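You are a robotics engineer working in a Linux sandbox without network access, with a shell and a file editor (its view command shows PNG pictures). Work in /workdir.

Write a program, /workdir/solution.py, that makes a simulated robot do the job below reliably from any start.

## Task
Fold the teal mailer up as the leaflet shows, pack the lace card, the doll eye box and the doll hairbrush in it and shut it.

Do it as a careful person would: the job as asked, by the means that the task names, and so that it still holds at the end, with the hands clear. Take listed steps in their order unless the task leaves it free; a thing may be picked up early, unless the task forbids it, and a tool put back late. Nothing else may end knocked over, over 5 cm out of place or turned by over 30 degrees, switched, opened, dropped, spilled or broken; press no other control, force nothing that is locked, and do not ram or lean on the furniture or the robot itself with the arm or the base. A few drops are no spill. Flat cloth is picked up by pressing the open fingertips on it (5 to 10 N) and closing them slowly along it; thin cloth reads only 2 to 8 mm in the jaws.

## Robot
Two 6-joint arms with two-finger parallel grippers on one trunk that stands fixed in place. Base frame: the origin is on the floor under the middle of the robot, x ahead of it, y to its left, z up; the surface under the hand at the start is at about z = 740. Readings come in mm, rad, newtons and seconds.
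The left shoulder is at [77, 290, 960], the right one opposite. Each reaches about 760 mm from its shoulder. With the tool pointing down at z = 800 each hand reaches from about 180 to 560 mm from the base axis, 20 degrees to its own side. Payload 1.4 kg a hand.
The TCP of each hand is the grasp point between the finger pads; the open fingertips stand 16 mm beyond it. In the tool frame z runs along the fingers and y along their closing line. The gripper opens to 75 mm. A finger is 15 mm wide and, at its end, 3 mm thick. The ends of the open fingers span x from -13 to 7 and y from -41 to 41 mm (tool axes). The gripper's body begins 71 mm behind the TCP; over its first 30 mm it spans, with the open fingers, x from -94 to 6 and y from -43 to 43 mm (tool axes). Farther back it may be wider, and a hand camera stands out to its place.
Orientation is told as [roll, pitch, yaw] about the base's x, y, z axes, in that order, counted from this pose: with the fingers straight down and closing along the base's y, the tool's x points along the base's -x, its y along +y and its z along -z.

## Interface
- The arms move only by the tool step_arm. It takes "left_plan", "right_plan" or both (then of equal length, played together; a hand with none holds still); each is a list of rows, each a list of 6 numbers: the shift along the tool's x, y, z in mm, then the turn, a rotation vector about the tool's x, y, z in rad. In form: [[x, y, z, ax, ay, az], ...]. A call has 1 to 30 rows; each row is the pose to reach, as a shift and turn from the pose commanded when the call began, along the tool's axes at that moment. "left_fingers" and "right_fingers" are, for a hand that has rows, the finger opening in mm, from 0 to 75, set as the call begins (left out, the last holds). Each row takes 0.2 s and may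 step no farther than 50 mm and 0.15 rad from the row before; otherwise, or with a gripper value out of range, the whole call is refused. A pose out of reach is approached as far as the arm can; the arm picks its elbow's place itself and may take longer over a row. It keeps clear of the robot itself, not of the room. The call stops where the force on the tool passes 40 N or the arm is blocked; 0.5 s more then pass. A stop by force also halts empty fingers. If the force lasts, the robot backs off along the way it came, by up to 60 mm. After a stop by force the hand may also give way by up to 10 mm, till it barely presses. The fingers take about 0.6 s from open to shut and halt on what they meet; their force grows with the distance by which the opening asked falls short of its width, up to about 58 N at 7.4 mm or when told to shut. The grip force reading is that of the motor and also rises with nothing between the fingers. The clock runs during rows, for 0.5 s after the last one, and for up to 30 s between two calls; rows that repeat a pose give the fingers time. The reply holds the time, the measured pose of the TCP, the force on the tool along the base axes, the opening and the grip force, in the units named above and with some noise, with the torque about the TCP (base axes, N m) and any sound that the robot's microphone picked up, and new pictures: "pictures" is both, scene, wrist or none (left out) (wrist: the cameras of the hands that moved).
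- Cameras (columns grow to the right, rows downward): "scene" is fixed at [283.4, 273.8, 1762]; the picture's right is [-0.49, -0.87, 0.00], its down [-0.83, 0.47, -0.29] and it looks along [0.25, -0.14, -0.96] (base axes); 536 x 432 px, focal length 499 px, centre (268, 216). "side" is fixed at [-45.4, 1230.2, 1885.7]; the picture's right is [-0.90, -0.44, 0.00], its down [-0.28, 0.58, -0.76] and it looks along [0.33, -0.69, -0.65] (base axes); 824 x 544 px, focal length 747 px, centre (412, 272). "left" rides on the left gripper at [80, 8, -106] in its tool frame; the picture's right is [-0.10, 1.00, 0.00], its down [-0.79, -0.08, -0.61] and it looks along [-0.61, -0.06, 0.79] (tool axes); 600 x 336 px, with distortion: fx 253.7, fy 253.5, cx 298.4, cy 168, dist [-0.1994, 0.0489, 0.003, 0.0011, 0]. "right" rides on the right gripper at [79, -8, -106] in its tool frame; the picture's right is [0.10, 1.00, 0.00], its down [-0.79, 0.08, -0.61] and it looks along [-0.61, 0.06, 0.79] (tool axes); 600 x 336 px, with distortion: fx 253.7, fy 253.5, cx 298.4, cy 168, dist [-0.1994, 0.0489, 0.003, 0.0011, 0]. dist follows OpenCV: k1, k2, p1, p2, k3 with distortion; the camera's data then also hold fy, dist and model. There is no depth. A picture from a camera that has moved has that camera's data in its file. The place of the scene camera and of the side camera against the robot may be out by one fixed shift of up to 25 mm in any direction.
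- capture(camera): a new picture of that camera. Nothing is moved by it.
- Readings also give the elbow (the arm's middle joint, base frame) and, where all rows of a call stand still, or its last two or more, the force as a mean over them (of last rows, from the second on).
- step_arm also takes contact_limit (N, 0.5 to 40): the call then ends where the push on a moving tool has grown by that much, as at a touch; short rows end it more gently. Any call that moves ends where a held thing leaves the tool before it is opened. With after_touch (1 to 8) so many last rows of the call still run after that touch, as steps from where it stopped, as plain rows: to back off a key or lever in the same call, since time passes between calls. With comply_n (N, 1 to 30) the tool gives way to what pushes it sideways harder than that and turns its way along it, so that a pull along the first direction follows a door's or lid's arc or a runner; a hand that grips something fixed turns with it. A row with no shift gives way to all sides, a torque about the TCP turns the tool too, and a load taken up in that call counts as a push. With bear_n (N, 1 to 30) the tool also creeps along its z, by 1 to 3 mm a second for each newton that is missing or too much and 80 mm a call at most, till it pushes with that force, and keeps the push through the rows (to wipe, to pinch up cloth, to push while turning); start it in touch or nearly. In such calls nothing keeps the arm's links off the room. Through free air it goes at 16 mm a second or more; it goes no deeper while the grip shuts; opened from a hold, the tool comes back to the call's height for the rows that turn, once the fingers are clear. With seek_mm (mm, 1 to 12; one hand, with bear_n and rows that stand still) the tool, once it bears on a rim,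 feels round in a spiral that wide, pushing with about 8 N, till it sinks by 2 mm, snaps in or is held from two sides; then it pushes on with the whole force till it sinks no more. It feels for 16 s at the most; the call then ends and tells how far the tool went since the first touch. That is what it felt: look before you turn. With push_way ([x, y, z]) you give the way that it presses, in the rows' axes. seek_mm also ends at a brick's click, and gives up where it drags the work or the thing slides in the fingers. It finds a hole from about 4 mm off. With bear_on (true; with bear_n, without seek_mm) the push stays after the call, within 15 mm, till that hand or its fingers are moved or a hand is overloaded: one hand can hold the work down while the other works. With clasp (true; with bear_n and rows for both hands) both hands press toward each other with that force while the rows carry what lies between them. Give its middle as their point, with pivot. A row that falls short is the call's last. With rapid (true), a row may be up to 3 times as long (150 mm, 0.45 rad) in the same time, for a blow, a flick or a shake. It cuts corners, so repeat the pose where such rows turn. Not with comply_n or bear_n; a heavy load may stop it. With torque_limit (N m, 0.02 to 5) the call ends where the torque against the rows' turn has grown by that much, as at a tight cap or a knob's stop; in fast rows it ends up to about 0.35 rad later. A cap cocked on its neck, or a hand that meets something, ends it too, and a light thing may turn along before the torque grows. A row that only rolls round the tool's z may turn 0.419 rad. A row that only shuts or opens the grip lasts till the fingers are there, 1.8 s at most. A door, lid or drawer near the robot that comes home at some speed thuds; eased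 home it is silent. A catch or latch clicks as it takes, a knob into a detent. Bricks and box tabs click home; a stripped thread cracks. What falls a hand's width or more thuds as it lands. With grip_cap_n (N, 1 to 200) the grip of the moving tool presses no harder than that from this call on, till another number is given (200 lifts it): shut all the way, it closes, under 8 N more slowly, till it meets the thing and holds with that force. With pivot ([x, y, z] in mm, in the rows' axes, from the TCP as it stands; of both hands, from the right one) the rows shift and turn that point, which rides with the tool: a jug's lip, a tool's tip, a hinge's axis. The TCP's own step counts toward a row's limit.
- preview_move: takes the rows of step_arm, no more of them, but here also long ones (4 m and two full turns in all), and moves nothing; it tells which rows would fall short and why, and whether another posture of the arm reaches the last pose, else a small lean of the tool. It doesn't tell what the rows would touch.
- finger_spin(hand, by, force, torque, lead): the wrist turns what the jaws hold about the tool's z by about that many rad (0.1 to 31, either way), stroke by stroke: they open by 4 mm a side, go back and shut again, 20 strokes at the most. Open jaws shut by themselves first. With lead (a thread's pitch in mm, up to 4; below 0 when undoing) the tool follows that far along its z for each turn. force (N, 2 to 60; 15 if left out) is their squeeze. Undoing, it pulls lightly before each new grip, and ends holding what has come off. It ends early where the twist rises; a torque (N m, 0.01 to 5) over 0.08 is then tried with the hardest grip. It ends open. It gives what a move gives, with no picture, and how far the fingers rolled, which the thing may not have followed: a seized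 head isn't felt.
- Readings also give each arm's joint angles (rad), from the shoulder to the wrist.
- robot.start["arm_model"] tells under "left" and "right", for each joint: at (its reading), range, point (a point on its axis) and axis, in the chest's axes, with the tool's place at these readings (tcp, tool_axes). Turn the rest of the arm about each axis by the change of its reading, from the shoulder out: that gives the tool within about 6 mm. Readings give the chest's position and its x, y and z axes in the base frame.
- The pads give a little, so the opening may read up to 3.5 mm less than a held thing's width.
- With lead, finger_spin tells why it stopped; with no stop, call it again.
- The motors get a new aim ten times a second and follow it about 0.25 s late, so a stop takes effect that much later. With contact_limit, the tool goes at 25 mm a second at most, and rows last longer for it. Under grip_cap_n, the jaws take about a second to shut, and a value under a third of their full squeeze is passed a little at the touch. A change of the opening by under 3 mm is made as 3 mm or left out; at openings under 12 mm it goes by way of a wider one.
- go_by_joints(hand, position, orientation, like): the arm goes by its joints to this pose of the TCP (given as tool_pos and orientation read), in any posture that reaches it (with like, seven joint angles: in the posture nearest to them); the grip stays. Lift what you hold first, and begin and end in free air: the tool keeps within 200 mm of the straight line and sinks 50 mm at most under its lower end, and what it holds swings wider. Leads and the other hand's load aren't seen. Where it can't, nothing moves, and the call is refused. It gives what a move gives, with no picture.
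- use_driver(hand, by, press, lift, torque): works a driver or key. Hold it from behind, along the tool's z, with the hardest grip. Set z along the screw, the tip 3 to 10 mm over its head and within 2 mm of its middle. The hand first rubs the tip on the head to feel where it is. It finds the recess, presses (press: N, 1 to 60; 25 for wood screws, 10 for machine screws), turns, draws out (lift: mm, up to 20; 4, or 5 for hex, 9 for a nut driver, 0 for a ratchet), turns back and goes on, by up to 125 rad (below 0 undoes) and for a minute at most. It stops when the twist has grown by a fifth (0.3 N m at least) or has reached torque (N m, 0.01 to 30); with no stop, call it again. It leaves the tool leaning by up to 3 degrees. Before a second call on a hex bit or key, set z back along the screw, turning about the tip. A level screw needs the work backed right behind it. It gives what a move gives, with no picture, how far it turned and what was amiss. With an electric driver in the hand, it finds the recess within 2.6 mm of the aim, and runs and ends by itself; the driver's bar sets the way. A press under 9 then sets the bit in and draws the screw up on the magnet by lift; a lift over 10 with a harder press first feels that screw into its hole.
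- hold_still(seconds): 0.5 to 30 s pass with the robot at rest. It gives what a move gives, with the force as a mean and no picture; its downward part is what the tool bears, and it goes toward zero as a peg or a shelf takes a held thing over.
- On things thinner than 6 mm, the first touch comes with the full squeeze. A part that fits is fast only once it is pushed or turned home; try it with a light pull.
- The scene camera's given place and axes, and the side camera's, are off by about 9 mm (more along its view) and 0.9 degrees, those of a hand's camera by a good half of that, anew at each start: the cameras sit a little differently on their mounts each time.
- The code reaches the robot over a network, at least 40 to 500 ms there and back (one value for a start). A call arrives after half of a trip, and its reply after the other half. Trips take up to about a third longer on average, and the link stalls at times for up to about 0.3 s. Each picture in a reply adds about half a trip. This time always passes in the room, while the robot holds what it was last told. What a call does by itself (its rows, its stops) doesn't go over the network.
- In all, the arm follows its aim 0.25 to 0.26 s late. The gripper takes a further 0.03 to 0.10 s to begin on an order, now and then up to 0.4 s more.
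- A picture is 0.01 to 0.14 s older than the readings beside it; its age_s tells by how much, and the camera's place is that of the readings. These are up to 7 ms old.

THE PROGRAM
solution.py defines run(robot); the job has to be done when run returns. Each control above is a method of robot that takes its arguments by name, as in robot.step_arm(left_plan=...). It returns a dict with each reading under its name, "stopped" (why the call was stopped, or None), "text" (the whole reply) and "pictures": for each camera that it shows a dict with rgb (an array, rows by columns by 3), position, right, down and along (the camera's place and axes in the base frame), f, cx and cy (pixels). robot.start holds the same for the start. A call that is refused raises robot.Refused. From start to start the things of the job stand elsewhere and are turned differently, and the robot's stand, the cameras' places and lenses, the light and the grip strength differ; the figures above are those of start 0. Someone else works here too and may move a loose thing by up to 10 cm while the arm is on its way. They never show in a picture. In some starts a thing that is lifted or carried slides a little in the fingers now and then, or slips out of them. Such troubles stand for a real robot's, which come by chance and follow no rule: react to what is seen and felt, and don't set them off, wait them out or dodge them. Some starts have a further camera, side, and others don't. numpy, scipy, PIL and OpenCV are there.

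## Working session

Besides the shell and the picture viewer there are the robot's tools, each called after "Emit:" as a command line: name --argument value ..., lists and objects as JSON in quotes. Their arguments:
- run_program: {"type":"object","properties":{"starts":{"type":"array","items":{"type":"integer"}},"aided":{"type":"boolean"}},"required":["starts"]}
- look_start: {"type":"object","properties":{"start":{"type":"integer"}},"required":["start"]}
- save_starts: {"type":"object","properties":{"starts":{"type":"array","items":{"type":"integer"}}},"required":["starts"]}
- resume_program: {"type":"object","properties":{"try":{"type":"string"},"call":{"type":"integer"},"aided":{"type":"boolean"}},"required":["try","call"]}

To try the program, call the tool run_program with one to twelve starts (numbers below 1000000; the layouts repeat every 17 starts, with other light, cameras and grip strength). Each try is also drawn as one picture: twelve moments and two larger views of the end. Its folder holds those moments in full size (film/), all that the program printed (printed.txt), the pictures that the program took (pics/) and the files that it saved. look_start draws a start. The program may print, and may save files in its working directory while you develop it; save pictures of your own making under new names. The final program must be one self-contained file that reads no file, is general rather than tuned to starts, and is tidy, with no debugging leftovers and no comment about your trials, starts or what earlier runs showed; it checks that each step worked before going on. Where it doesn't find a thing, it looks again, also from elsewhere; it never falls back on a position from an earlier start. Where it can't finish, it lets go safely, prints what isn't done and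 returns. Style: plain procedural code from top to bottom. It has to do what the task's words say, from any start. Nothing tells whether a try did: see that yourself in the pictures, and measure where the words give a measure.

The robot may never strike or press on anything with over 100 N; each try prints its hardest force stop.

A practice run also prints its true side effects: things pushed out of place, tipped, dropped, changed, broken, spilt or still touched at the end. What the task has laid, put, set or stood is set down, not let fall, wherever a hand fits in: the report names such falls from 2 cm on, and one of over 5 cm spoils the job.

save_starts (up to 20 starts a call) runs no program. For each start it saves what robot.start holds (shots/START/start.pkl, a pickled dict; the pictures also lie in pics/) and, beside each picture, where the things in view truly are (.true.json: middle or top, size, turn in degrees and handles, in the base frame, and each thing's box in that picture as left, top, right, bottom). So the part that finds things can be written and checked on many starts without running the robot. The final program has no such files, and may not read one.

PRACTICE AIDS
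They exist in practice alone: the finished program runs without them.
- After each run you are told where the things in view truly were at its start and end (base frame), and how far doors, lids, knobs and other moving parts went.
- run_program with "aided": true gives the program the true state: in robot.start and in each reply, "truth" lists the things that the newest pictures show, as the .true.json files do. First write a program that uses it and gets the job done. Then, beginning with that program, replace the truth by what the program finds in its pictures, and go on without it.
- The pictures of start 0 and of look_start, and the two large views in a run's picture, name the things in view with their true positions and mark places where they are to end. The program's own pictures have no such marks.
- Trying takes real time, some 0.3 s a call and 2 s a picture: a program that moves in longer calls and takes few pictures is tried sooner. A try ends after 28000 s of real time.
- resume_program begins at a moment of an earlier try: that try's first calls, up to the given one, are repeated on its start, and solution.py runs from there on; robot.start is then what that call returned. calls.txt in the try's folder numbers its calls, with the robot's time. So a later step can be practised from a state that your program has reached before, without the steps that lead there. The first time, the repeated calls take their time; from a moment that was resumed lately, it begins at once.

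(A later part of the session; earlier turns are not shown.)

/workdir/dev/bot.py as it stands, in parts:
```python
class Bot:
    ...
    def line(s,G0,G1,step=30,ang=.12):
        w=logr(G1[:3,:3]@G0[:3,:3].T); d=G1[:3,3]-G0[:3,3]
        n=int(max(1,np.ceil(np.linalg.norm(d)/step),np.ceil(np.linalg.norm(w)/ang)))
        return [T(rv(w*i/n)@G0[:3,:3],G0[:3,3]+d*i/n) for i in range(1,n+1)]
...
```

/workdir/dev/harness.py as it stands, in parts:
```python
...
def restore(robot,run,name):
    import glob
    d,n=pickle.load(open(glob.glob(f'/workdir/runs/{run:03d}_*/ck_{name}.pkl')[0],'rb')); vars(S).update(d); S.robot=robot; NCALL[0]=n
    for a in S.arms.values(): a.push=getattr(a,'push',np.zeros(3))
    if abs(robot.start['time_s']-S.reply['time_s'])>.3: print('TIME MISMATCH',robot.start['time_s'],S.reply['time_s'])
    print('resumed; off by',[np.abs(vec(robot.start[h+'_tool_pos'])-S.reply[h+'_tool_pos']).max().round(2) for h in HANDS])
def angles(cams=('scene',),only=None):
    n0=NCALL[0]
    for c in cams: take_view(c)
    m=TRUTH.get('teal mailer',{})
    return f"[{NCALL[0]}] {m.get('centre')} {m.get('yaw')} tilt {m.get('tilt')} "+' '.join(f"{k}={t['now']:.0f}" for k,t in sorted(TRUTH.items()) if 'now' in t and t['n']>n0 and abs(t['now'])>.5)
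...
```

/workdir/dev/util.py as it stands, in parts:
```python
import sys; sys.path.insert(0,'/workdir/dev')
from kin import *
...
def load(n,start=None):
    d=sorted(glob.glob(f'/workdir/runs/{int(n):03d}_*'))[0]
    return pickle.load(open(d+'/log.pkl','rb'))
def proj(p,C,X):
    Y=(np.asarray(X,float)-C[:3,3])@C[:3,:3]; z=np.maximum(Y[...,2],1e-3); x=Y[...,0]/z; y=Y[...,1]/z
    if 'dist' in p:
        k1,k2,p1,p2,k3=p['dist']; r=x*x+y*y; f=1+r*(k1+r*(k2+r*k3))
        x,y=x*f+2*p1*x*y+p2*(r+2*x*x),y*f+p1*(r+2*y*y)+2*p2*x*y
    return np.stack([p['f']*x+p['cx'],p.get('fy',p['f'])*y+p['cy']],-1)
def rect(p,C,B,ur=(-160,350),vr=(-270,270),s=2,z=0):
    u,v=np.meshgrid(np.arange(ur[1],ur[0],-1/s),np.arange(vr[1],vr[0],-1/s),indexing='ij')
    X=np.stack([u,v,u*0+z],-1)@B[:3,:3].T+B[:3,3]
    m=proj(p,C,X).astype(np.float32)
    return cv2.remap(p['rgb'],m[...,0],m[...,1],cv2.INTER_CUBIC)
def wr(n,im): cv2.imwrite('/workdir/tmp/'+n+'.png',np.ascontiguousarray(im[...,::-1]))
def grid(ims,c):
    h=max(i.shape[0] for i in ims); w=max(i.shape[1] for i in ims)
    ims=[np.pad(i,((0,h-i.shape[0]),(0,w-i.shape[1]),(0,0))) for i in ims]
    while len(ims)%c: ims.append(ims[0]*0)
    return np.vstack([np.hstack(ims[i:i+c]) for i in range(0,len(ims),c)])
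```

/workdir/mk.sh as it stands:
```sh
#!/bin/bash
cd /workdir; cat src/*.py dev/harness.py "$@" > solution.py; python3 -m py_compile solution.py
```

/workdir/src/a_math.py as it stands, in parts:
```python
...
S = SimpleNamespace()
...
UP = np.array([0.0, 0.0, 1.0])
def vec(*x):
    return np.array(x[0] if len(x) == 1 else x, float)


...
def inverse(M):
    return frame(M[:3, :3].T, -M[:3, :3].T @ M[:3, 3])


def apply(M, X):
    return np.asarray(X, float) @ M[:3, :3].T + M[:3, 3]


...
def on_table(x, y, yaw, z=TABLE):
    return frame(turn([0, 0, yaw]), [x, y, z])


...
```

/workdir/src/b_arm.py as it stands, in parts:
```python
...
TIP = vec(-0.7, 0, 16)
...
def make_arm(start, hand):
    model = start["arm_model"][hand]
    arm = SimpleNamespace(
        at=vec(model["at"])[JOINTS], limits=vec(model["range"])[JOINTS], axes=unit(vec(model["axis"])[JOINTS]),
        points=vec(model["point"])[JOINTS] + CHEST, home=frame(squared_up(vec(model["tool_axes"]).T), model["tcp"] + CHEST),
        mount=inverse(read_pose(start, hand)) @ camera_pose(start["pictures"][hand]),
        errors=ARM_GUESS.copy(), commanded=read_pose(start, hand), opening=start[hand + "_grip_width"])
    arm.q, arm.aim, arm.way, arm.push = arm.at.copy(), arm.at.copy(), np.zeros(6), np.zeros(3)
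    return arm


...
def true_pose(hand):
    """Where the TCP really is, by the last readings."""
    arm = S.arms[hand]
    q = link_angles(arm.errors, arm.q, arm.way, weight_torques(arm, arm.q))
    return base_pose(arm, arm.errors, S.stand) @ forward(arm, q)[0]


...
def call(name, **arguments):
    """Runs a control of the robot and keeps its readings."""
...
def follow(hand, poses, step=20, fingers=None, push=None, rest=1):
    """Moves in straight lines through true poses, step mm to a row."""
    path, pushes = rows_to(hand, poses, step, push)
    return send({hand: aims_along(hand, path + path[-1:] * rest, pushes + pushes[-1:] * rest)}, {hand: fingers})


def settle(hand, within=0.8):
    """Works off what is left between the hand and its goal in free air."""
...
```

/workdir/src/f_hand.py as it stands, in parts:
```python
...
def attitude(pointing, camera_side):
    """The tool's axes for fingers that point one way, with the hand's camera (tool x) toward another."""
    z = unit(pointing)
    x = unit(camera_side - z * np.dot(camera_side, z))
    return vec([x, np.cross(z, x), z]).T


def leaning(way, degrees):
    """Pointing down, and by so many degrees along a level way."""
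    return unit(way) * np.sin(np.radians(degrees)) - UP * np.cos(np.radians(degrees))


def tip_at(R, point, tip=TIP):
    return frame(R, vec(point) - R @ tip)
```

View /workdir/start0/pics/000_scene.png

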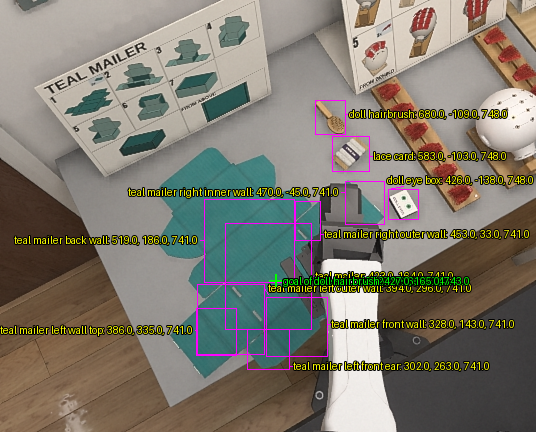

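View /workdir/start0/pics/000_side.png

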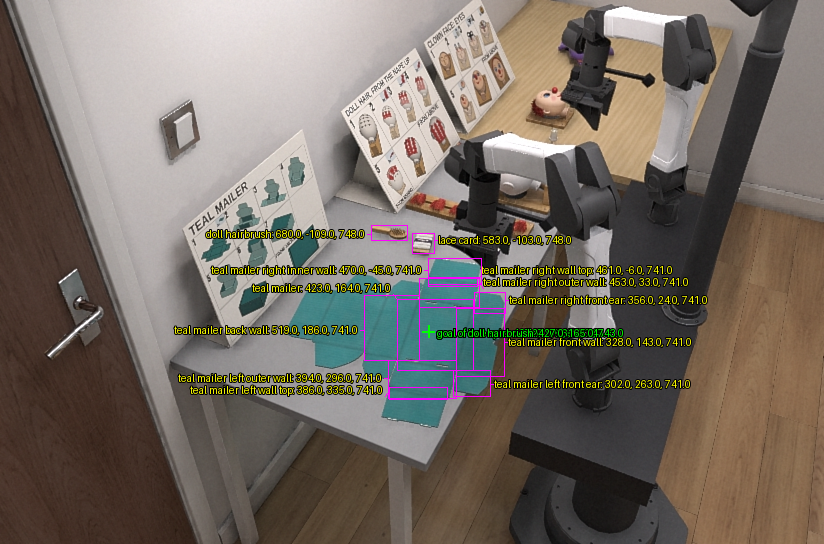

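```bash
cd /workdir && cat tmp/truth.py; ls shots/0 shots/0/pics tmp | head -80; python3 - <<'E'
import sys; sys.path.insert(0,'tmp')
import json,glob
for s in range(17):
    T={}
    for f in glob.glob(f'shots/{s}/**/*.true.json',recursive=True):
        d=json.load(open(f))
        for t in (d if isinstance(d,list) else d.get('things',d)):
            T[t['name']]=t
    def g(n):
        t=T.get(n); 
        return None if not t else (t.get('centre',t.get('middle'))[:2],t.get('yaw'))
    print(s,g('teal mailer'),'L',g('lace card'),'E',g('doll eye box'),'B',g('doll hairbrush'))
print(T.keys()); print(T['teal mailer'])
E
```

```text
import json,glob
def truth(s):
    T={}
    for f in sorted(glob.glob(f'/workdir/shots/{s}/pics/*.true.json')):
        for t in json.load(open(f))['things']:
            T.setdefault(t['name'],t)
    return T
if __name__=='__main__':
  import pickle
  for s in range(17):
    T=truth(s)
    d=pickle.load(open(f'/workdir/shots/{s}/start.pkl','rb'))
    print('==',s, list(d['pictures']), d['left_tool_pos'], d['right_tool_pos'], d['chest position'])
    for n,t in T.items():
        if 'moves' not in t: print('   ',n,t.get('centre',t.get('top')),t.get('size'),t.get('yaw'))
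    print('   parts',[ (n[12:],t['axis'][:2]) for n,t in T.items() if 'moves' in t and 'front wall' in n])
shots/0:
pics
start.pkl

shots/0/pics:
000_left.json
000_left.png
000_left.true.json
000_right.json
000_right.png
000_right.true.json
000_scene.json
000_scene.png
000_scene.true.json
000_side.json
000_side.png
000_side.true.json

tmp:
a.png
b.png
c.png
fit0.pkl
mosaic.npy
t1.py
t2.py
t3.py
t4.py
t5.py
truth.py
0 ([423.0, 164.0], -78.0) L ([583.0, -103.0], 105.0) E ([426.0, -138.0], 176.0) B ([680.0, -109.0], -172.0)
1 ([345.0, 260.0], -66.0) L ([525.0, -63.0], 119.0) E ([437.0, -122.0], 161.0) B ([600.0, -67.0], 96.0)
2 ([395.0, 256.0], -108.0) L ([441.0, -95.0], -62.0) E ([340.0, -52.0], -15.0) B ([452.0, -4.0], -174.0)
3 ([411.0, 272.0], -114.0) L ([502.0, -104.0], -152.0) E ([338.0, -16.0], 75.0) B ([656.0, -59.0], -79.0)
4 ([348.0, 66.0], -96.0) L ([428.0, -190.0], 67.0) E ([310.0, -267.0], 141.0) B ([561.0, -211.0], -106.0)
5 ([386.0, 19.0], -92.0) L ([515.0, -240.0], 31.0) E ([673.0, -175.0], -64.0) B ([595.0, -211.0], -94.0)
6 ([356.0, 173.0], -100.0) L ([530.0, -49.0], 79.0) E ([437.0, -75.0], -10.0) B ([514.0, -159.0], 29.0)
7 ([402.0, 214.0], -94.0) L ([416.0, -129.0], 164.0) E ([659.0, 10.0], 60.0) B ([569.0, -65.0], -63.0)
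8 ([358.0, 182.0], -101.0) L ([587.0, -33.0], 124.0) E ([625.0, -129.0], -101.0) B ([439.0, -142.0], 34.0)
9 ([433.0, 156.0], -84.0) L ([368.0, -194.0], -175.0) E ([521.0, -173.0], -14.0) B ([681.0, -121.0], -73.0)
10 ([412.0, 214.0], -69.0) L ([327.0, -19.0], -27.0) E ([539.0, -99.0], 94.0) B ([607.0, -44.0], -100.0)
11 ([431.0, 143.0], -113.0) L ([478.0, -139.0], -8.0) E ([678.0, -121.0], 117.0) B ([604.0, -234.0], -163.0)
12 ([407.0, 8.0], -77.0) L ([377.0, -324.0], 111.0) E ([564.0, -299.0], 157.0) B ([640.0, -166.0], -87.0)
13 ([378.0, 228.0], -120.0) L ([400.0, -86.0], -155.0) E ([277.0, -79.0], 139.0) B ([546.0, -107.0], -177.0)
14 ([334.0, 241.0], -64.0) L ([502.0, -90.0], -128.0) E ([297.0, -42.0], 153.0) B ([609.0, 21.0], -164.0)
15 ([361.0, 55.0], -68.0) L ([251.0, -179.0], -71.0) E ([597.0, -77.0], -12.0) B ([566.0, -165.0], -91.0)
16 ([369.0, 112.0], -122.0) L ([321.0, -270.0], 26.0) E ([355.0, -187.0], -105.0) B ([542.0, -216.0], -110.0)
dict_keys(['teal mailer', 'lace card', 'teal mailer inside', 'doll eye box', 'doll hairbrush', 'teal mailer right front ear', 'teal mailer right outer wall', 'teal mailer right wall top', 'teal mailer right inner wall', 'teal mailer front wall', 'teal mailer right back ear', 'pinned hair strip', 'teal mailer right lid wing', 'teal mailer back wall'])
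{'name': 'teal mailer', 'centre': [369.0, 112.0, 741.0], 'size': [196.0, 123.0, 3.0], 'yaw': -122.0, 'tilt': 0, 'foot_top_z': [740.0, 743.0], 'box': [271, 49, 428, 167]}
```

```bash
cd /workdir && cat > tmp/t6.py <<'E'
import sys; sys.path.insert(0,'/workdir/dev')
from util import *
import pickle
ims=[]
for s in range(17):
    d=pickle.load(open(f'/workdir/shots/{s}/start.pkl','rb')); p=d['pictures']['scene']
    C=np.eye(4); C[:3,:3]=np.array([p['right'],p['down'],p['along']]).T; C[:3,3]=p['position']
    B=np.eye(4); B[2,3]=740
    im=rect(p,C,B,(120,860),(-520,620),s=.33).copy()
    for x in range(200,860,100): cv2.line(im,(0,int((860-x)*.33)),(6,int((860-x)*.33)),(255,0,0),1)
    for y in range(-500,620,100): cv2.line(im,(int((620-y)*.33),im.shape[0]-6),(int((620-y)*.33),im.shape[0]),(255,0,0) if y else (255,255,0),1)
    cv2.putText(im,str(s)+(' S' if 'side' in d['pictures'] else ''),(3,14),0,.5,(255,255,0),1); ims.append(im)
wr('a',grid(ims,4))
E
python3 tmp/t6.py
```

```text
(no output)
```

View /workdir/tmp/a.png

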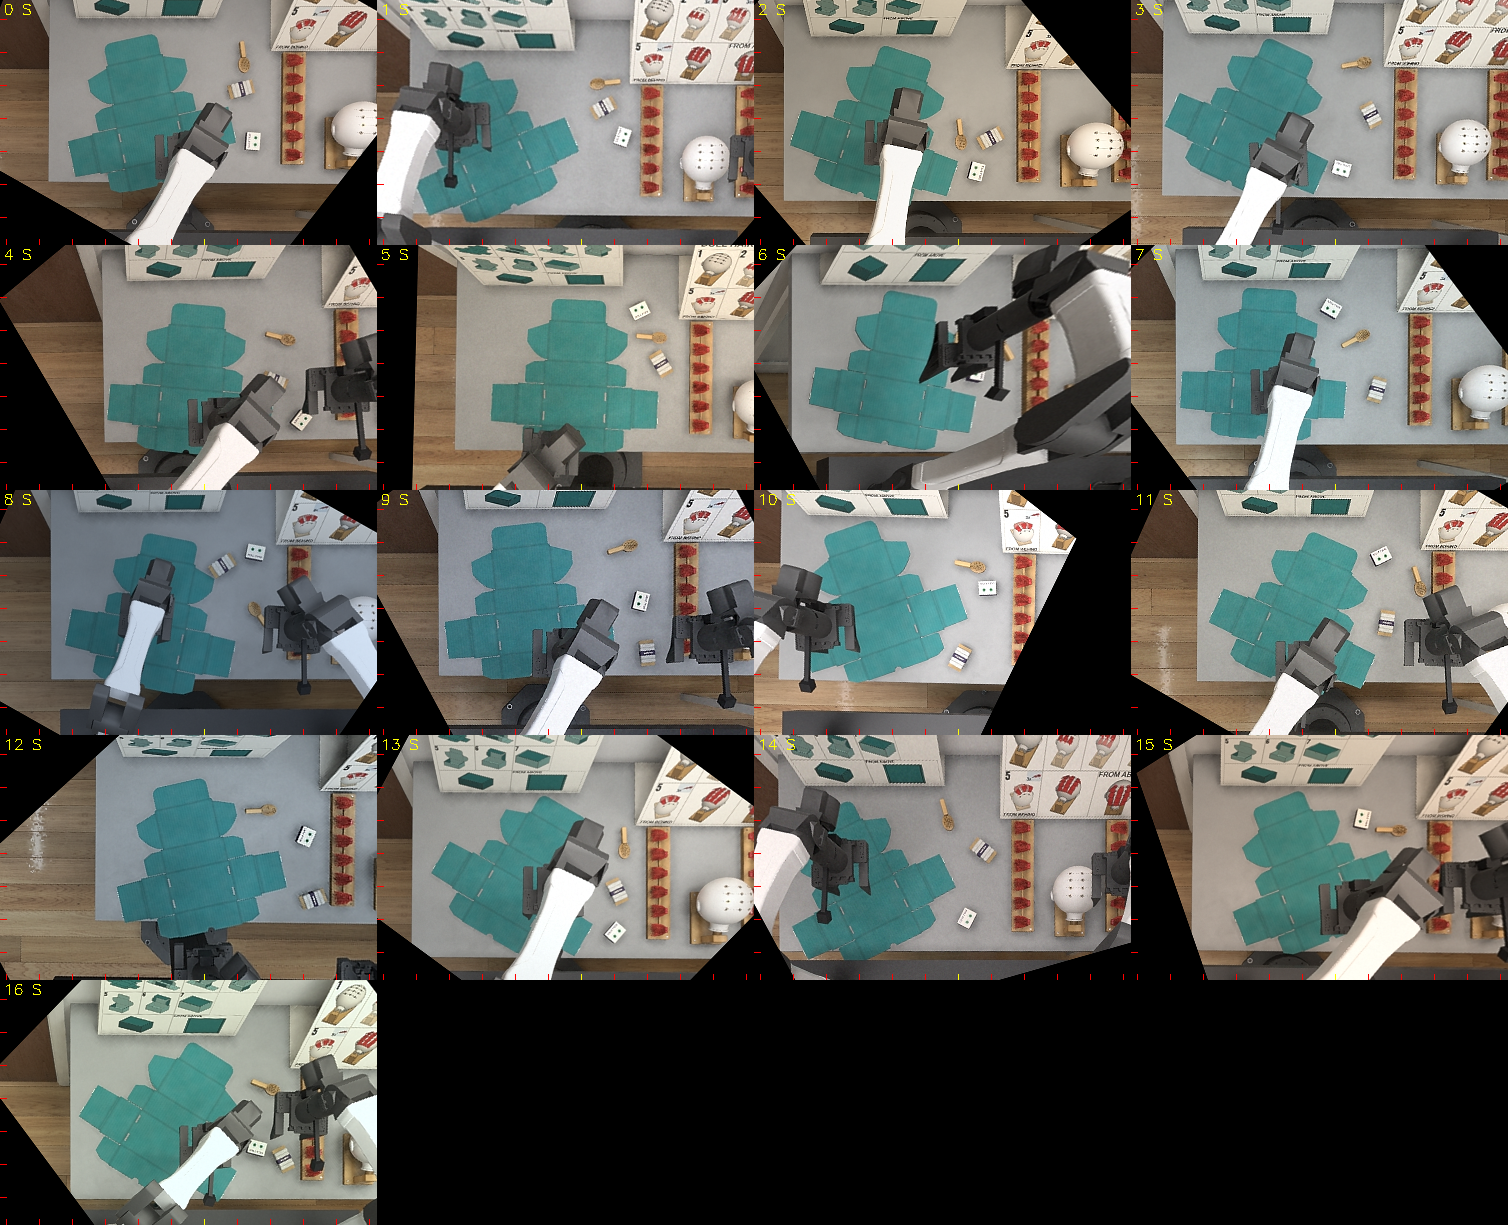

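```bash
cd /workdir && cat > dev/e5.py <<'E'
def main(robot):
    restore(robot,4,'cal')
    B=on_table(*S.mailer.place); U,V=B[:3,0],B[:3,1]; W=lambda *p:apply(B,p)
    h='left'
    u,v,hinge,F,amax,hu=92,151.5,94.5,8,60,55
    R=attitude(-UP,-U)
    follow('right',[tip_at(R,W(hu,-85,30))],step=40,fingers=0); follow('right',[tip_at(R,W(hu,-85,6))],step=10); follow('right',[tip_at(R,W(hu,-85,2))]*2,step=2,push=[0*UP,-12*UP])
    c=vec(-.7,-3.3,16)
    follow(h,[tip_at(R,W(u,v+10,80),c)],step=40,fingers=0); follow(h,[tip_at(R,W(u,v+10,8),c)],step=15); settle(h)
    follow(h,[tip_at(R,W(u,v+6,0),c)],step=2,push=-.5*UP)
    rep=lambda s:print(s,apply(inverse(B)@true_pose(h),c),S.reply[h+'_contact_force'],angles((h,)))
    follow(h,[tip_at(R,W(u,v,0),c)]*2,step=2,push=[-1.5*UP,-F*V-1.5*UP]); rep('edge')
    L=v-hinge
    aa=np.radians(np.linspace(0,amax,12)[1:])
    follow(h,[tip_at(R,W(u,hinge+L*np.cos(a),L*np.sin(a)),c) for a in aa],step=10,push=[-F*(V*np.cos(a)+UP*np.sin(a))+.5*UP for a in aa]); rep(amax)
    P=lambda a,r:tip_at(R,W(u,hinge+r*np.cos(np.radians(a))+1.4*np.sin(np.radians(a)),1.4+r*np.sin(np.radians(a))-1.4*np.cos(np.radians(a))),c)
    G=S.arms[h].goal.copy(); G[:3,3]+=V*6; follow(h,[G],step=3)
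    for A in (75,90,105,120,140,160,178):
        follow(h,[P(a,45) for a in np.arange(60 if A<100 else 80,A+.1,5)]+[P(A,45)] if A>=90 else [P(A,57)],step=8); rep(A)
        follow(h,[P(a,45) for a in np.arange(A,79,-10)]+[tip_at(R,W(u,hinge+55,35),c)],step=12); rep('free')
    call('hold_still',seconds=20); rep('20s')
    call('hold_still',seconds=30); rep('50s')
E
./mk.sh dev/e5.py
```

```text
(no output)
```

Emit:
resume_program --try "004_start5" --call 81 --aided true

```text
start 5: the program ran to its end; ended at 249 s after 47 calls; force stops 0; side effects: mailer is still touched; picture: runs/008_start5/film.png
truly, at the start (base frame, mm): teal mailer middle [386.0, 19.0, 741.0], turned -92.0 degrees; lace card middle [515.0, -240.0, 748.0], turned 31.0 degrees; teal mailer inside top [390.0, 19.0, 743.0], turned -92.0 degrees; doll eye box middle [673.0, -175.0, 748.0], turned -64.0 degrees; doll hairbrush middle [595.0, -211.0, 748.0], turned -94.0 degrees; teal mailer front wall middle [288.0, 23.0, 741.0], turned to 0.0 degrees (shut 90.0, open 0.0); teal mailer left front ear middle [293.0, 145.0, 741.0], turned to -0.0 degrees (shut 90.0, open 0.0); teal mailer right front ear middle [285.0, -100.0, 741.0], turned to -0.0 degrees (shut 90.0, open 0.0); teal mailer left outer wall middle [391.0, 154.0, 741.0], turned to 0.0 degrees (shut 90.0, open 0.0); teal mailer right outer wall middle [381.0, -116.0, 741.0], turned to -0.0 degrees (shut 90.0, open 0.0); teal mailer left wall top middle [392.0, 194.0, 741.0], turned to 0.0 degrees (shut 90.0, open 0.0); pinned hair strip middle [335.0, -358.0, 756.0], turned 180.0 degrees; teal mailer back wall middle [484.0, 15.0, 741.0], turned to -0.0 degrees (shut 90.0, open 0.0); pinned hair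 strip middle [335.0, -646.0, 756.0], turned 0.0 degrees; teal mailer right wall top middle [379.0, -156.0, 741.0], turned to 0.0 degrees (shut 90.0, open 0.0); teal mailer left inner wall middle [393.0, 233.0, 741.0], turned to 0.0 degrees (shut 90.0, open 0.0)
truly, at the end (base frame, mm): teal mailer middle [386.0, 19.0, 742.0], turned -93.0 degrees; lace card middle [515.0, -240.0, 748.0], turned 31.0 degrees; teal mailer inside top [390.0, 18.0, 743.0], turned -93.0 degrees; doll eye box middle [673.0, -175.0, 748.0], turned -64.0 degrees; doll hairbrush middle [595.0, -211.0, 748.0], turned -94.0 degrees; teal mailer left back ear middle [489.0, 135.0, 750.0], turned to 17.7 degrees (shut 90.0, open 0.0); teal mailer right back ear middle [477.0, -109.0, 742.0], turned to 0.0 degrees (shut 90.0, open 0.0); teal mailer right outer wall middle [380.0, -116.0, 742.0], turned to 0.0 degrees (shut 90.0, open 0.0); teal mailer back wall middle [485.0, 14.0, 741.0], turned to 0.0 degrees (shut 90.0, open 0.0); teal mailer left wall top middle [395.0, 193.0, 742.0], turned to -0.0 degrees (shut 90.0, open 0.0); teal mailer left outer wall middle [393.0, 153.0, 742.0], turned to -0.0 degrees (shut 90.0, open 0.0); teal mailer right wall top middle [378.0, -156.0, 742.0], turned to -0.0 degrees (shut 90.0, open 0.0); teal mailer left inner wall middle [397.0, 232.0, 742.0], turned to -0.0 degrees (shut 90.0, open 0.0); teal mailer left lid wing middle [586.0, 124.0, 742.0], turned to -0.0 degrees (shut 90.0, open 0.0); teal mailer right inner wall middle [376.0, -195.0, 742.0], turned to -0.0 degrees (shut 90.0, open 0.0); teal mailer right lid wing middle [575.0, -105.0, 741.0], turned to 0.0 degrees (shut 90.0, open 0.0)
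truly, parts that move: teal mailer front wall turns from 90 (shut) to 0 (open) degrees: 0 at the start, 0 to 0 on the way, -0 at the end; teal mailer left front ear turns from 90 (shut) to 0 (open) degrees: -0 at the start, -0 to -0 on the way, -0 at the end; teal mailer right front ear turns from 90 (shut) to 0 (open) degrees: -0 at the start, -0 to -0 on the way, 0 at the end; teal mailer left outer wall turns from 90 (shut) to 0 (open) degrees: 0 at the start, 0 to 0 on the way, -0 at the end; teal mailer right outer wall turns from 90 (shut) to 0 (open) degrees: -0 at the start, -0 to -0 on the way, 0 at the end; teal mailer left wall top turns from 90 (shut) to 0 (open) degrees: 0 at the start, 0 to 0 on the way, -0 at the end; teal mailer back wall turns from 90 (shut) to 0 (open) degrees: -0 at the start, -0 to -0 on the way, 0 at the end; teal mailer right wall top turns from 90 (shut) to 0 (open) degrees: 0 at the start, 0 to 0 on the way, -0 at the end
resumed; off by [np.float64(0.3), np.float64(0.2)]
edge [ 90.7 147.2   0.3] [-4.3, 8.4, 1.5] [93] [386.0, 19.0, 742.0] -92.0 tilt 0 
60 [ 92.6 131.   39.2] [-4.6, 8.0, 4.1] [95] [386.0, 19.0, 741.0] -93.0 tilt 0 left back ear=44
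75 [ 90.8 109.4  55.8] [-6.5, 2.8, -0.2] [98] [386.0, 19.0, 741.0] -93.0 tilt 0 left back ear=18
free [ 90.5 150.   33.1] [5.2, -1.5, -1.4] [100] [386.0, 19.0, 741.0] -93.0 tilt 0 left back ear=18
90 [91.  95.4 46.9] [-5.7, 2.9, 0.2] [102] [386.0, 19.0, 742.0] -93.0 tilt 0 left back ear=18
free [ 90.1 150.6  32.8] [5.1, -2.2, -1.0] [104] [386.0, 19.0, 742.0] -93.0 tilt 0 left back ear=18
105 [91.2 83.8 45.1] [-5.2, 2.8, 0.0] [106] [386.0, 19.0, 742.0] -93.0 tilt 0 left back ear=18
free [ 90.6 150.1  32. ] [6.2, -1.9, -1.3] [108] [386.0, 19.0, 742.0] -93.0 tilt 0 left back ear=18
120 [90.9 72.4 41.5] [-6.3, 3.3, -0.9] [110] [386.0, 19.0, 742.0] -93.0 tilt 0 left back ear=18
free [ 89.5 150.3  32.1] [-1.0, -0.5, -0.1] [112] [386.0, 19.0, 742.0] -93.0 tilt 0 left back ear=18
140 [92.4 59.6 33.1] [-5.4, 1.8, -0.1] [114] [386.0, 19.0, 742.0] -93.0 tilt 0 left back ear=18
free [ 90.8 149.9  32.6] [4.7, -1.8, -0.8] [116] [386.0, 19.0, 742.0] -93.0 tilt 0 left back ear=18
160 [92.7 51.  19.1] [-6.3, 3.3, 1.4] [118] [386.0, 19.0, 742.0] -93.0 tilt 0 left back ear=18
free [ 91.3 150.9  32.6] [6.2, -2.2, -0.1] [120] [386.0, 19.0, 742.0] -93.0 tilt 0 left back ear=18
178 [91.1 48.4  3.8] [1.4, -0.4, 1.9] [122] [386.0, 19.0, 742.0] -93.0 tilt 0 left back ear=18
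free [ 89.7 150.3  32.8] [0.3, 0.1, -0.8] [124] [386.0, 19.0, 742.0] -93.0 tilt 0 left back ear=18
20s [ 90.2 151.1  33.7] [2.2, -0.5, -0.8] [126] [386.0, 19.0, 742.0] -93.0 tilt 0 left back ear=18
50s [ 90.6 151.5  34.5] [3.4, -0.4, -0.7] [128] [386.0, 19.0, 742.0] -93.0 tilt 0 left back ear=18
real 76 cpu 1
```

```bash
cd /workdir && cat > dev/e5.py <<'E'
def main(robot):
    restore(robot,4,'cal')
    B=on_table(*S.mailer.place); U,V=B[:3,0],B[:3,1]; W=lambda *p:apply(B,p)
    h='left'
    u,v,hinge,F,amax,hu=92,151.5,94.5,8,60,55
    R=attitude(-UP,-U); Rh=attitude(leaning(V,25),-U)
    follow('right',[tip_at(Rh,W(hu,-55,30))],step=40,fingers=0); follow('right',[tip_at(Rh,W(hu,-55,7))],step=10); follow('right',[tip_at(Rh,W(hu,-55,3))]*2,step=2,push=[0*UP,-12*UP])
    c=vec(-.7,-3.3,16)
    follow(h,[tip_at(R,W(u,v+10,80),c)],step=40,fingers=0); follow(h,[tip_at(R,W(u,v+10,8),c)],step=15); settle(h)
    follow(h,[tip_at(R,W(u,v+6,0),c)],step=2,push=-.5*UP)
    rep=lambda s:print(s,apply(inverse(B)@true_pose(h),c),S.reply[h+'_contact_force'],angles((h,)))
    follow(h,[tip_at(R,W(u,v,0),c)]*2,step=2,push=[-1.5*UP,-F*V-1.5*UP]); rep('edge')
    L=v-hinge
    aa=np.radians(np.linspace(0,amax,12)[1:])
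    follow(h,[tip_at(R,W(u,hinge+L*np.cos(a),L*np.sin(a)),c) for a in aa],step=10,push=[-F*(V*np.cos(a)+UP*np.sin(a))+.5*UP for a in aa]); rep(amax)
    G=S.arms[h].goal.copy(); G[:3,3]+=V*50; follow(h,[G],step=8)
    R=attitude(leaning(-V,45),-U); c=TIP
    P=lambda a,r:tip_at(R,W(u,hinge+r*np.cos(np.radians(a))+3.4*np.sin(np.radians(a)),1.4+r*np.sin(np.radians(a))-3.4*np.cos(np.radians(a))),c)
    follow(h,[tip_at(R,W(u,v+15,30)),tip_at(R,W(u,v+10,5))],step=15); rep('ready')
    follow(h,[tip_at(R,W(u,v-15,5))],step=5); rep('under')
    for A in (60,75,90,105,120,140,160,178):
        follow(h,[P(a,42) for a in np.arange(15,A+.1,10)]+[P(A,42)],step=10); rep(A)
        follow(h,[P(a,42) for a in np.arange(A,14,-10)]+[tip_at(R,W(u,v+5,8))],step=12); rep('free')
    call('hold_still',seconds=20); rep('20s')
    call('hold_still',seconds=30); rep('50s')
E
./mk.sh dev/e5.py
```

```text
(no output)
```

Emit:
resume_program --try "004_start5" --call 81 --aided true

```text
start 5: the program ran to its end; ended at 264 s after 55 calls; force stops 0; side effects: mailer is still touched; picture: runs/009_start5/film.png
truly, at the start (base frame, mm): teal mailer middle [386.0, 19.0, 741.0], turned -92.0 degrees; lace card middle [515.0, -240.0, 748.0], turned 31.0 degrees; teal mailer inside top [390.0, 19.0, 743.0], turned -92.0 degrees; doll eye box middle [673.0, -175.0, 748.0], turned -64.0 degrees; doll hairbrush middle [595.0, -211.0, 748.0], turned -94.0 degrees; teal mailer front wall middle [288.0, 23.0, 741.0], turned to 0.0 degrees (shut 90.0, open 0.0); teal mailer left front ear middle [293.0, 145.0, 741.0], turned to -0.0 degrees (shut 90.0, open 0.0); teal mailer right front ear middle [285.0, -100.0, 741.0], turned to -0.0 degrees (shut 90.0, open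 0.0); teal mailer left outer wall middle [391.0, 154.0, 741.0], turned to 0.0 degrees (shut 90.0, open 0.0); teal mailer right outer wall middle [381.0, -116.0, 741.0], turned to -0.0 degrees (shut 90.0, open 0.0); teal mailer left wall top middle [392.0, 194.0, 741.0], turned to 0.0 degrees (shut 90.0, open 0.0); pinned hair strip middle [335.0, -358.0, 756.0], turned 180.0 degrees; teal mailer back wall middle [484.0, 15.0, 741.0], turned to -0.0 degrees (shut 90.0, open 0.0); pinned hair strip middle [335.0, -646.0, 756.0], turned 0.0 degrees; teal mailer right wall top middle [379.0, -156.0, 741.0], turned to 0.0 degrees (shut 90.0, open 0.0); teal mailer left inner wall middle [393.0, 233.0, 741.0], turned to 0.0 degrees (shut 90.0, open 0.0)
truly, at the end (base frame, mm): teal mailer middle [386.0, 19.0, 741.0], turned -92.0 degrees; lace card middle [515.0, -240.0, 748.0], turned 31.0 degrees; teal mailer inside top [390.0, 19.0, 743.0], turned -92.0 degrees; doll eye box middle [673.0, -175.0, 748.0], turned -64.0 degrees; doll hairbrush middle [595.0, -211.0, 748.0], turned -94.0 degrees; teal mailer right back ear middle [478.0, -107.0, 742.0], turned to 0.0 degrees (shut 90.0, open 0.0); teal mailer left back ear middle [486.0, 109.0, 769.0], turned to 93.4 degrees (shut 90.0, open 0.0); teal mailer back wall middle [484.0, 15.0, 741.0], turned to 0.0 degrees (shut 90.0, open 0.0); teal mailer right outer wall middle [381.0, -116.0, 742.0], turned to 0.0 degrees (shut 90.0, open 0.0); teal mailer left wall top middle [392.0, 194.0, 742.0], turned to -0.0 degrees (shut 90.0, open 0.0); teal mailer left outer wall middle [391.0, 154.0, 742.0], turned to 0.0 degrees (shut 90.0, open 0.0); teal mailer left inner wall middle [394.0, 233.0, 742.0], turned to -0.0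 degrees (shut 90.0, open 0.0); teal mailer left lid wing middle [585.0, 126.0, 742.0], turned to -0.0 degrees (shut 90.0, open 0.0); teal mailer right wall top middle [379.0, -156.0, 742.0], turned to -0.0 degrees (shut 90.0, open 0.0); teal mailer right lid wing middle [576.0, -103.0, 742.0], turned to 0.0 degrees (shut 90.0, open 0.0); teal mailer lid middle [580.0, 12.0, 742.0], turned to -0.0 degrees (shut 90.0, open 0.0)
truly, parts that move: teal mailer front wall turns from 90 (shut) to 0 (open) degrees: 0 at the start, 0 to 0 on the way, -0 at the end; teal mailer left front ear turns from 90 (shut) to 0 (open) degrees: -0 at the start, -0 to -0 on the way, -0 at the end; teal mailer right front ear turns from 90 (shut) to 0 (open) degrees: -0 at the start, -0 to -0 on the way, 0 at the end; teal mailer left outer wall turns from 90 (shut) to 0 (open) degrees: 0 at the start, 0 to 0 on the way, 0 at the end; teal mailer right outer wall turns from 90 (shut) to 0 (open) degrees: -0 at the start, -0 to -0 on the way, 0 at the end; teal mailer left wall top turns from 90 (shut) to 0 (open) degrees: 0 at the start, 0 to 0 on the way, -0 at the end; teal mailer back wall turns from 90 (shut) to 0 (open) degrees: -0 at the start, -0 to -0 on the way, 0 at the end; teal mailer right wall top turns from 90 (shut) to 0 (open) degrees: 0 at the start, 0 to 0 on the way, -0 at the end
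resumed; off by [np.float64(0.3), np.float64(0.2)]
edge [ 91.  147.3  -0. ] [-4.6, 8.7, 3.5] [93] [386.0, 19.0, 741.0] -92.0 tilt 0 
60 [ 90.8 130.6  40.5] [-7.3, 8.0, 3.9] [95] [386.0, 19.0, 741.0] -92.0 tilt 0 left back ear=46
ready [ 90.6 161.7   4.1] [-0.2, -0.2, 0.7] [98] [386.0, 19.0, 741.0] -92.0 tilt 0 left back ear=20
under [ 90.5 138.    3.4] [4.3, 1.4, -1.1] [100] [386.0, 19.0, 741.0] -92.0 tilt 0 left back ear=22
60 [ 89.7 121.1  30.7] [-1.1, 1.6, -1.8] [102] [386.0, 19.0, 741.0] -92.0 tilt 0 left back ear=53
free [ 91.5 156.7   7.8] [-5.0, -1.1, 1.3] [104] [386.0, 19.0, 741.0] -92.0 tilt 0 left back ear=25
75 [ 88.7 113.9  34.7] [4.7, 2.6, -1.7] [106] [386.0, 19.0, 741.0] -92.0 tilt 0 left back ear=64
free [ 90.8 155.6   7.2] [-4.8, -1.6, 2.3] [108] [386.0, 19.0, 741.0] -92.0 tilt 0 left back ear=31
90 [ 88.2 103.9  36.4] [0.4, 1.9, -1.9] [110] [386.0, 19.0, 741.0] -92.0 tilt 0 left back ear=78
free [ 90.3 156.4   7.1] [-5.6, -1.3, 0.1] [112] [386.0, 19.0, 741.0] -92.0 tilt 0 left back ear=39
105 [90.2 91.3 37.6] [3.2, 2.0, -1.2] [114] [386.0, 19.0, 741.0] -92.0 tilt 0 left back ear=98
free [ 91.  156.    6.4] [-5.2, -1.9, 1.7] [116] [386.0, 19.0, 741.0] -92.0 tilt 0 left back ear=50
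120 [90.4 80.7 36.8] [-2.4, 1.3, 1.5] [118] [386.0, 19.0, 741.0] -92.0 tilt 0 left back ear=114
free [ 91.2 156.6   6.8] [-4.2, -1.5, 1.6] [120] [386.0, 19.0, 741.0] -92.0 tilt 0 left back ear=58
140 [92.5 67.2 30.7] [0.9, 1.8, 1.9] [122] [386.0, 19.0, 741.0] -92.0 tilt 0 left back ear=135
free [ 90.9 156.1   7.6] [-4.5, -1.7, 1.7] [124] [386.0, 19.0, 741.0] -92.0 tilt 0 left back ear=70
160 [89.5 58.  18.7] [-0.6, 2.4, 2.7] [126] [386.0, 19.0, 741.0] -92.0 tilt 0 left back ear=157
free [ 90.8 156.    7.7] [-5.0, -1.5, 1.5] [128] [386.0, 19.0, 741.0] -92.0 tilt 0 left back ear=83
178 [90.8 55.1  9.5] [-5.8, 3.3, 3.2] [130] [386.0, 19.0, 741.0] -92.0 tilt 0 left back ear=172
free [ 90.3 156.    7. ] [-4.9, -1.7, 1.1] [132] [386.0, 19.0, 741.0] -92.0 tilt 0 left back ear=94
20s [ 91.3 156.7   6.8] [-3.7, -2.0, 1.0] [134] [386.0, 19.0, 741.0] -92.0 tilt 0 left back ear=94
50s [ 91.8 157.2   6.2] [-2.6, 0.0, 1.0] [136] [386.0, 19.0, 741.0] -92.0 tilt 0 left back ear=93
real 88 cpu 1
```

```bash
cd /workdir
python3 - <<'E'
import sys; sys.path.insert(0,'dev')
from util import *
import pickle
d=pickle.load(open('shots/0/start.pkl','rb')); m=d['arm_model']['left']
np.set_printoptions(precision=2,suppress=True)
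for k in m: print(k,np.array(m[k]).tolist())
ims=[]
for s in range(17):
    d=pickle.load(open(f'shots/{s}/start.pkl','rb'))
    if 'side' not in d['pictures']: continue
    p=d['pictures']['side']; C=np.eye(4); C[:3,:3]=np.array([p['right'],p['down'],p['along']]).T; C[:3,3]=p['position']
    best=None
    for h in('left','right'):
        X=np.array(d[h+'_tool_pos'])+[0,0,110]; dist=np.linalg.norm(X-C[:3,3]); px=proj(p,C,X)
        if 100<px[0]<p['rgb'].shape[1]-100 and 100<px[1]<p['rgb'].shape[0]-100 and (best is None or dist<best[0]): best=(dist,px)
    if best is None: continue
    r=190*p['f']/best[0]; px=best[1]
    M=np.array([[r/150,0,px[0]-r],[0,r/150,px[1]-r]])
    im=cv2.warpAffine(p['rgb'],M,(300,300),flags=cv2.WARP_INVERSE_MAP|cv2.INTER_CUBIC); im=(255*(im/255)**.6).astype(np.uint8)
    cv2.putText(im,str(s),(3,14),0,.5,(255,255,0),1); ims.append(im)
wr('a',grid(ims[:12],4))
E
```

```text
at [0.55048, 0.28693, 0.0, 1.60623, 1.24233, 1.56242, 0.54594]
range [[-2.58309, 3.01942], [-1.53589, 2.05949], [0.0, 0.0], [0.03491, 3.05433], [-1.53589, 1.53589], [0.03491, 3.10669], [-2.05949, 2.05949]]
point [[60.0, 300.0, -40.9], [77.0, 289.5, 0.0], [77.0, 289.5, 0.0], [140.7, 250.4, 253.2], [355.0, 118.9, 232.5], [389.0, 98.1, 158.7], [355.4, 118.4, 123.2]]
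axis [[0.0, 0.0, -1.0], [0.5231, 0.8523, 0.0], [0.0, 0.0, 0.0], [0.5231, 0.8523, 0.0], [0.5231, 0.8523, 0.0], [0.8523, -0.523, 0.006], [-0.0007, 0.0103, 0.9999]]
slides [False, False, False, False, False, False, False]
tcp [311.5, 117.2, -7.8]
tool_axes [[-1.0, 0.0045, -0.0007], [0.0046, 0.9999, -0.0103], [0.0007, -0.0103, -0.9999]]
```

View /workdir/tmp/a.png

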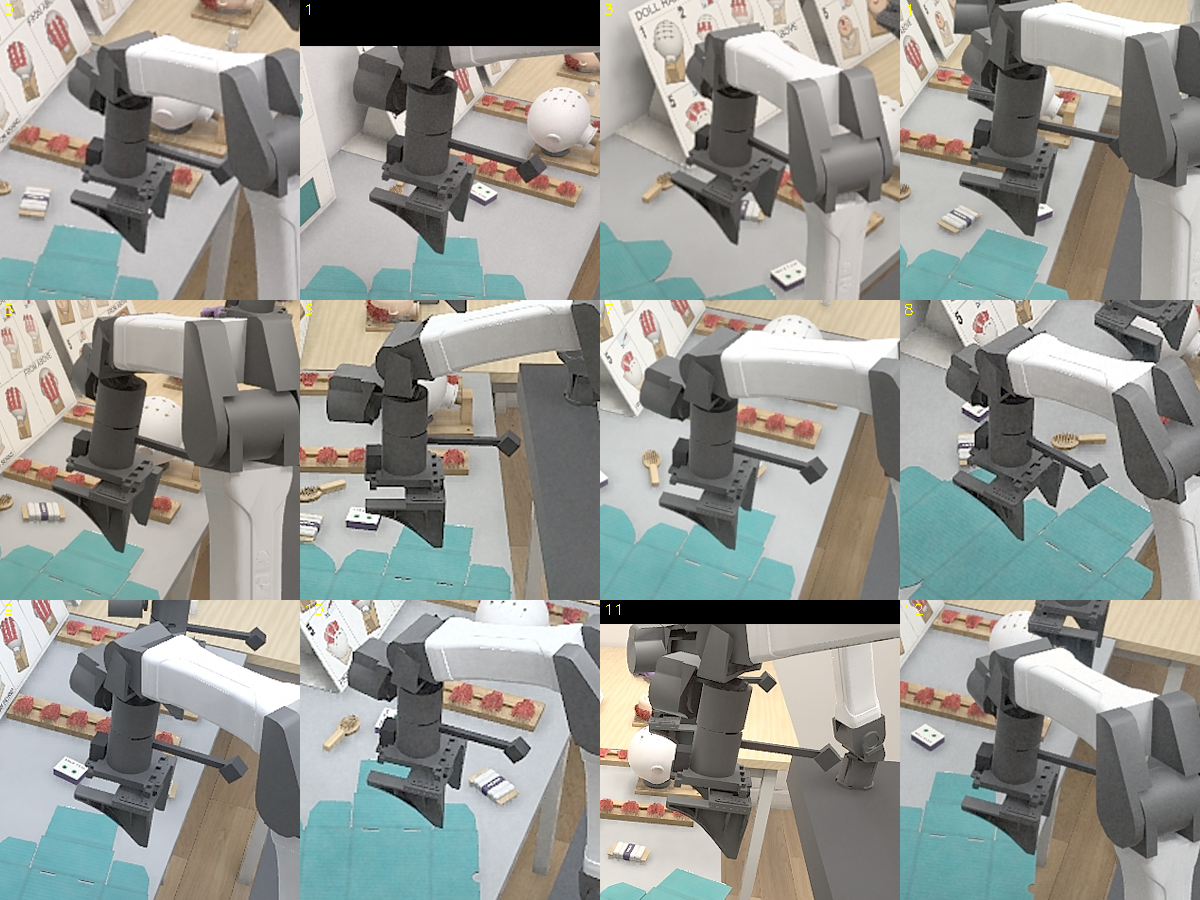

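```bash
cd /workdir && ls runs src dev && cat > tmp/t7.py <<'E'
import sys; sys.path.insert(0,'/workdir/dev')
from util import *
import pickle,glob
exec(''.join(open(f).read() for f in sorted(glob.glob('/workdir/src/*.py'))))
L=load(4); vars(S).update(L['S'])
print([ (v.n,v.name) for v in L['views']][:40])
L=load(9); print([ (v.n,v.name) for v in L['views']][:5])
E
python3 tmp/t7.py; ls runs/009_start5 runs/009_start5/film
```

```text
dev:
bot.py
e1.py
e2.py
e3.py
e4.py
e5.py
fit0.py
fit1.py
fit2.py
harness.py
kin.py
show.py
util.py

runs:
002_start5
003_start5
004_start5
005_start5
006_start5
007_start5
008_start5
009_start5

src:
a_math.py
b_arm.py
c_mailer.py
d_vision.py
e_start.py
f_hand.py
[(5, 'scene'), (8, 'left'), (11, 'left'), (14, 'left'), (17, 'left'), (20, 'left'), (23, 'left'), (26, 'left'), (29, 'left'), (32, 'left'), (35, 'left'), (38, 'left'), (41, 'left'), (46, 'right'), (49, 'right'), (52, 'right'), (55, 'right'), (58, 'right'), (61, 'right'), (64, 'right'), (67, 'right'), (70, 'right'), (73, 'right'), (76, 'right'), (79, 'right')]
[(93, 'left'), (95, 'left'), (98, 'left'), (100, 'left'), (102, 'left')]
runs/009_start5:
calls.txt
film
film.png
log.pkl
pics
printed.txt
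solution.py

runs/009_start5/film:
00_122s.png
01_130s.png
02_137s.png
03_147s.png
04_156s.png
05_165s.png
06_185s.png
07_198s.png
08_212s.png
09_233s.png
10_264s.png
11_264s.png
```

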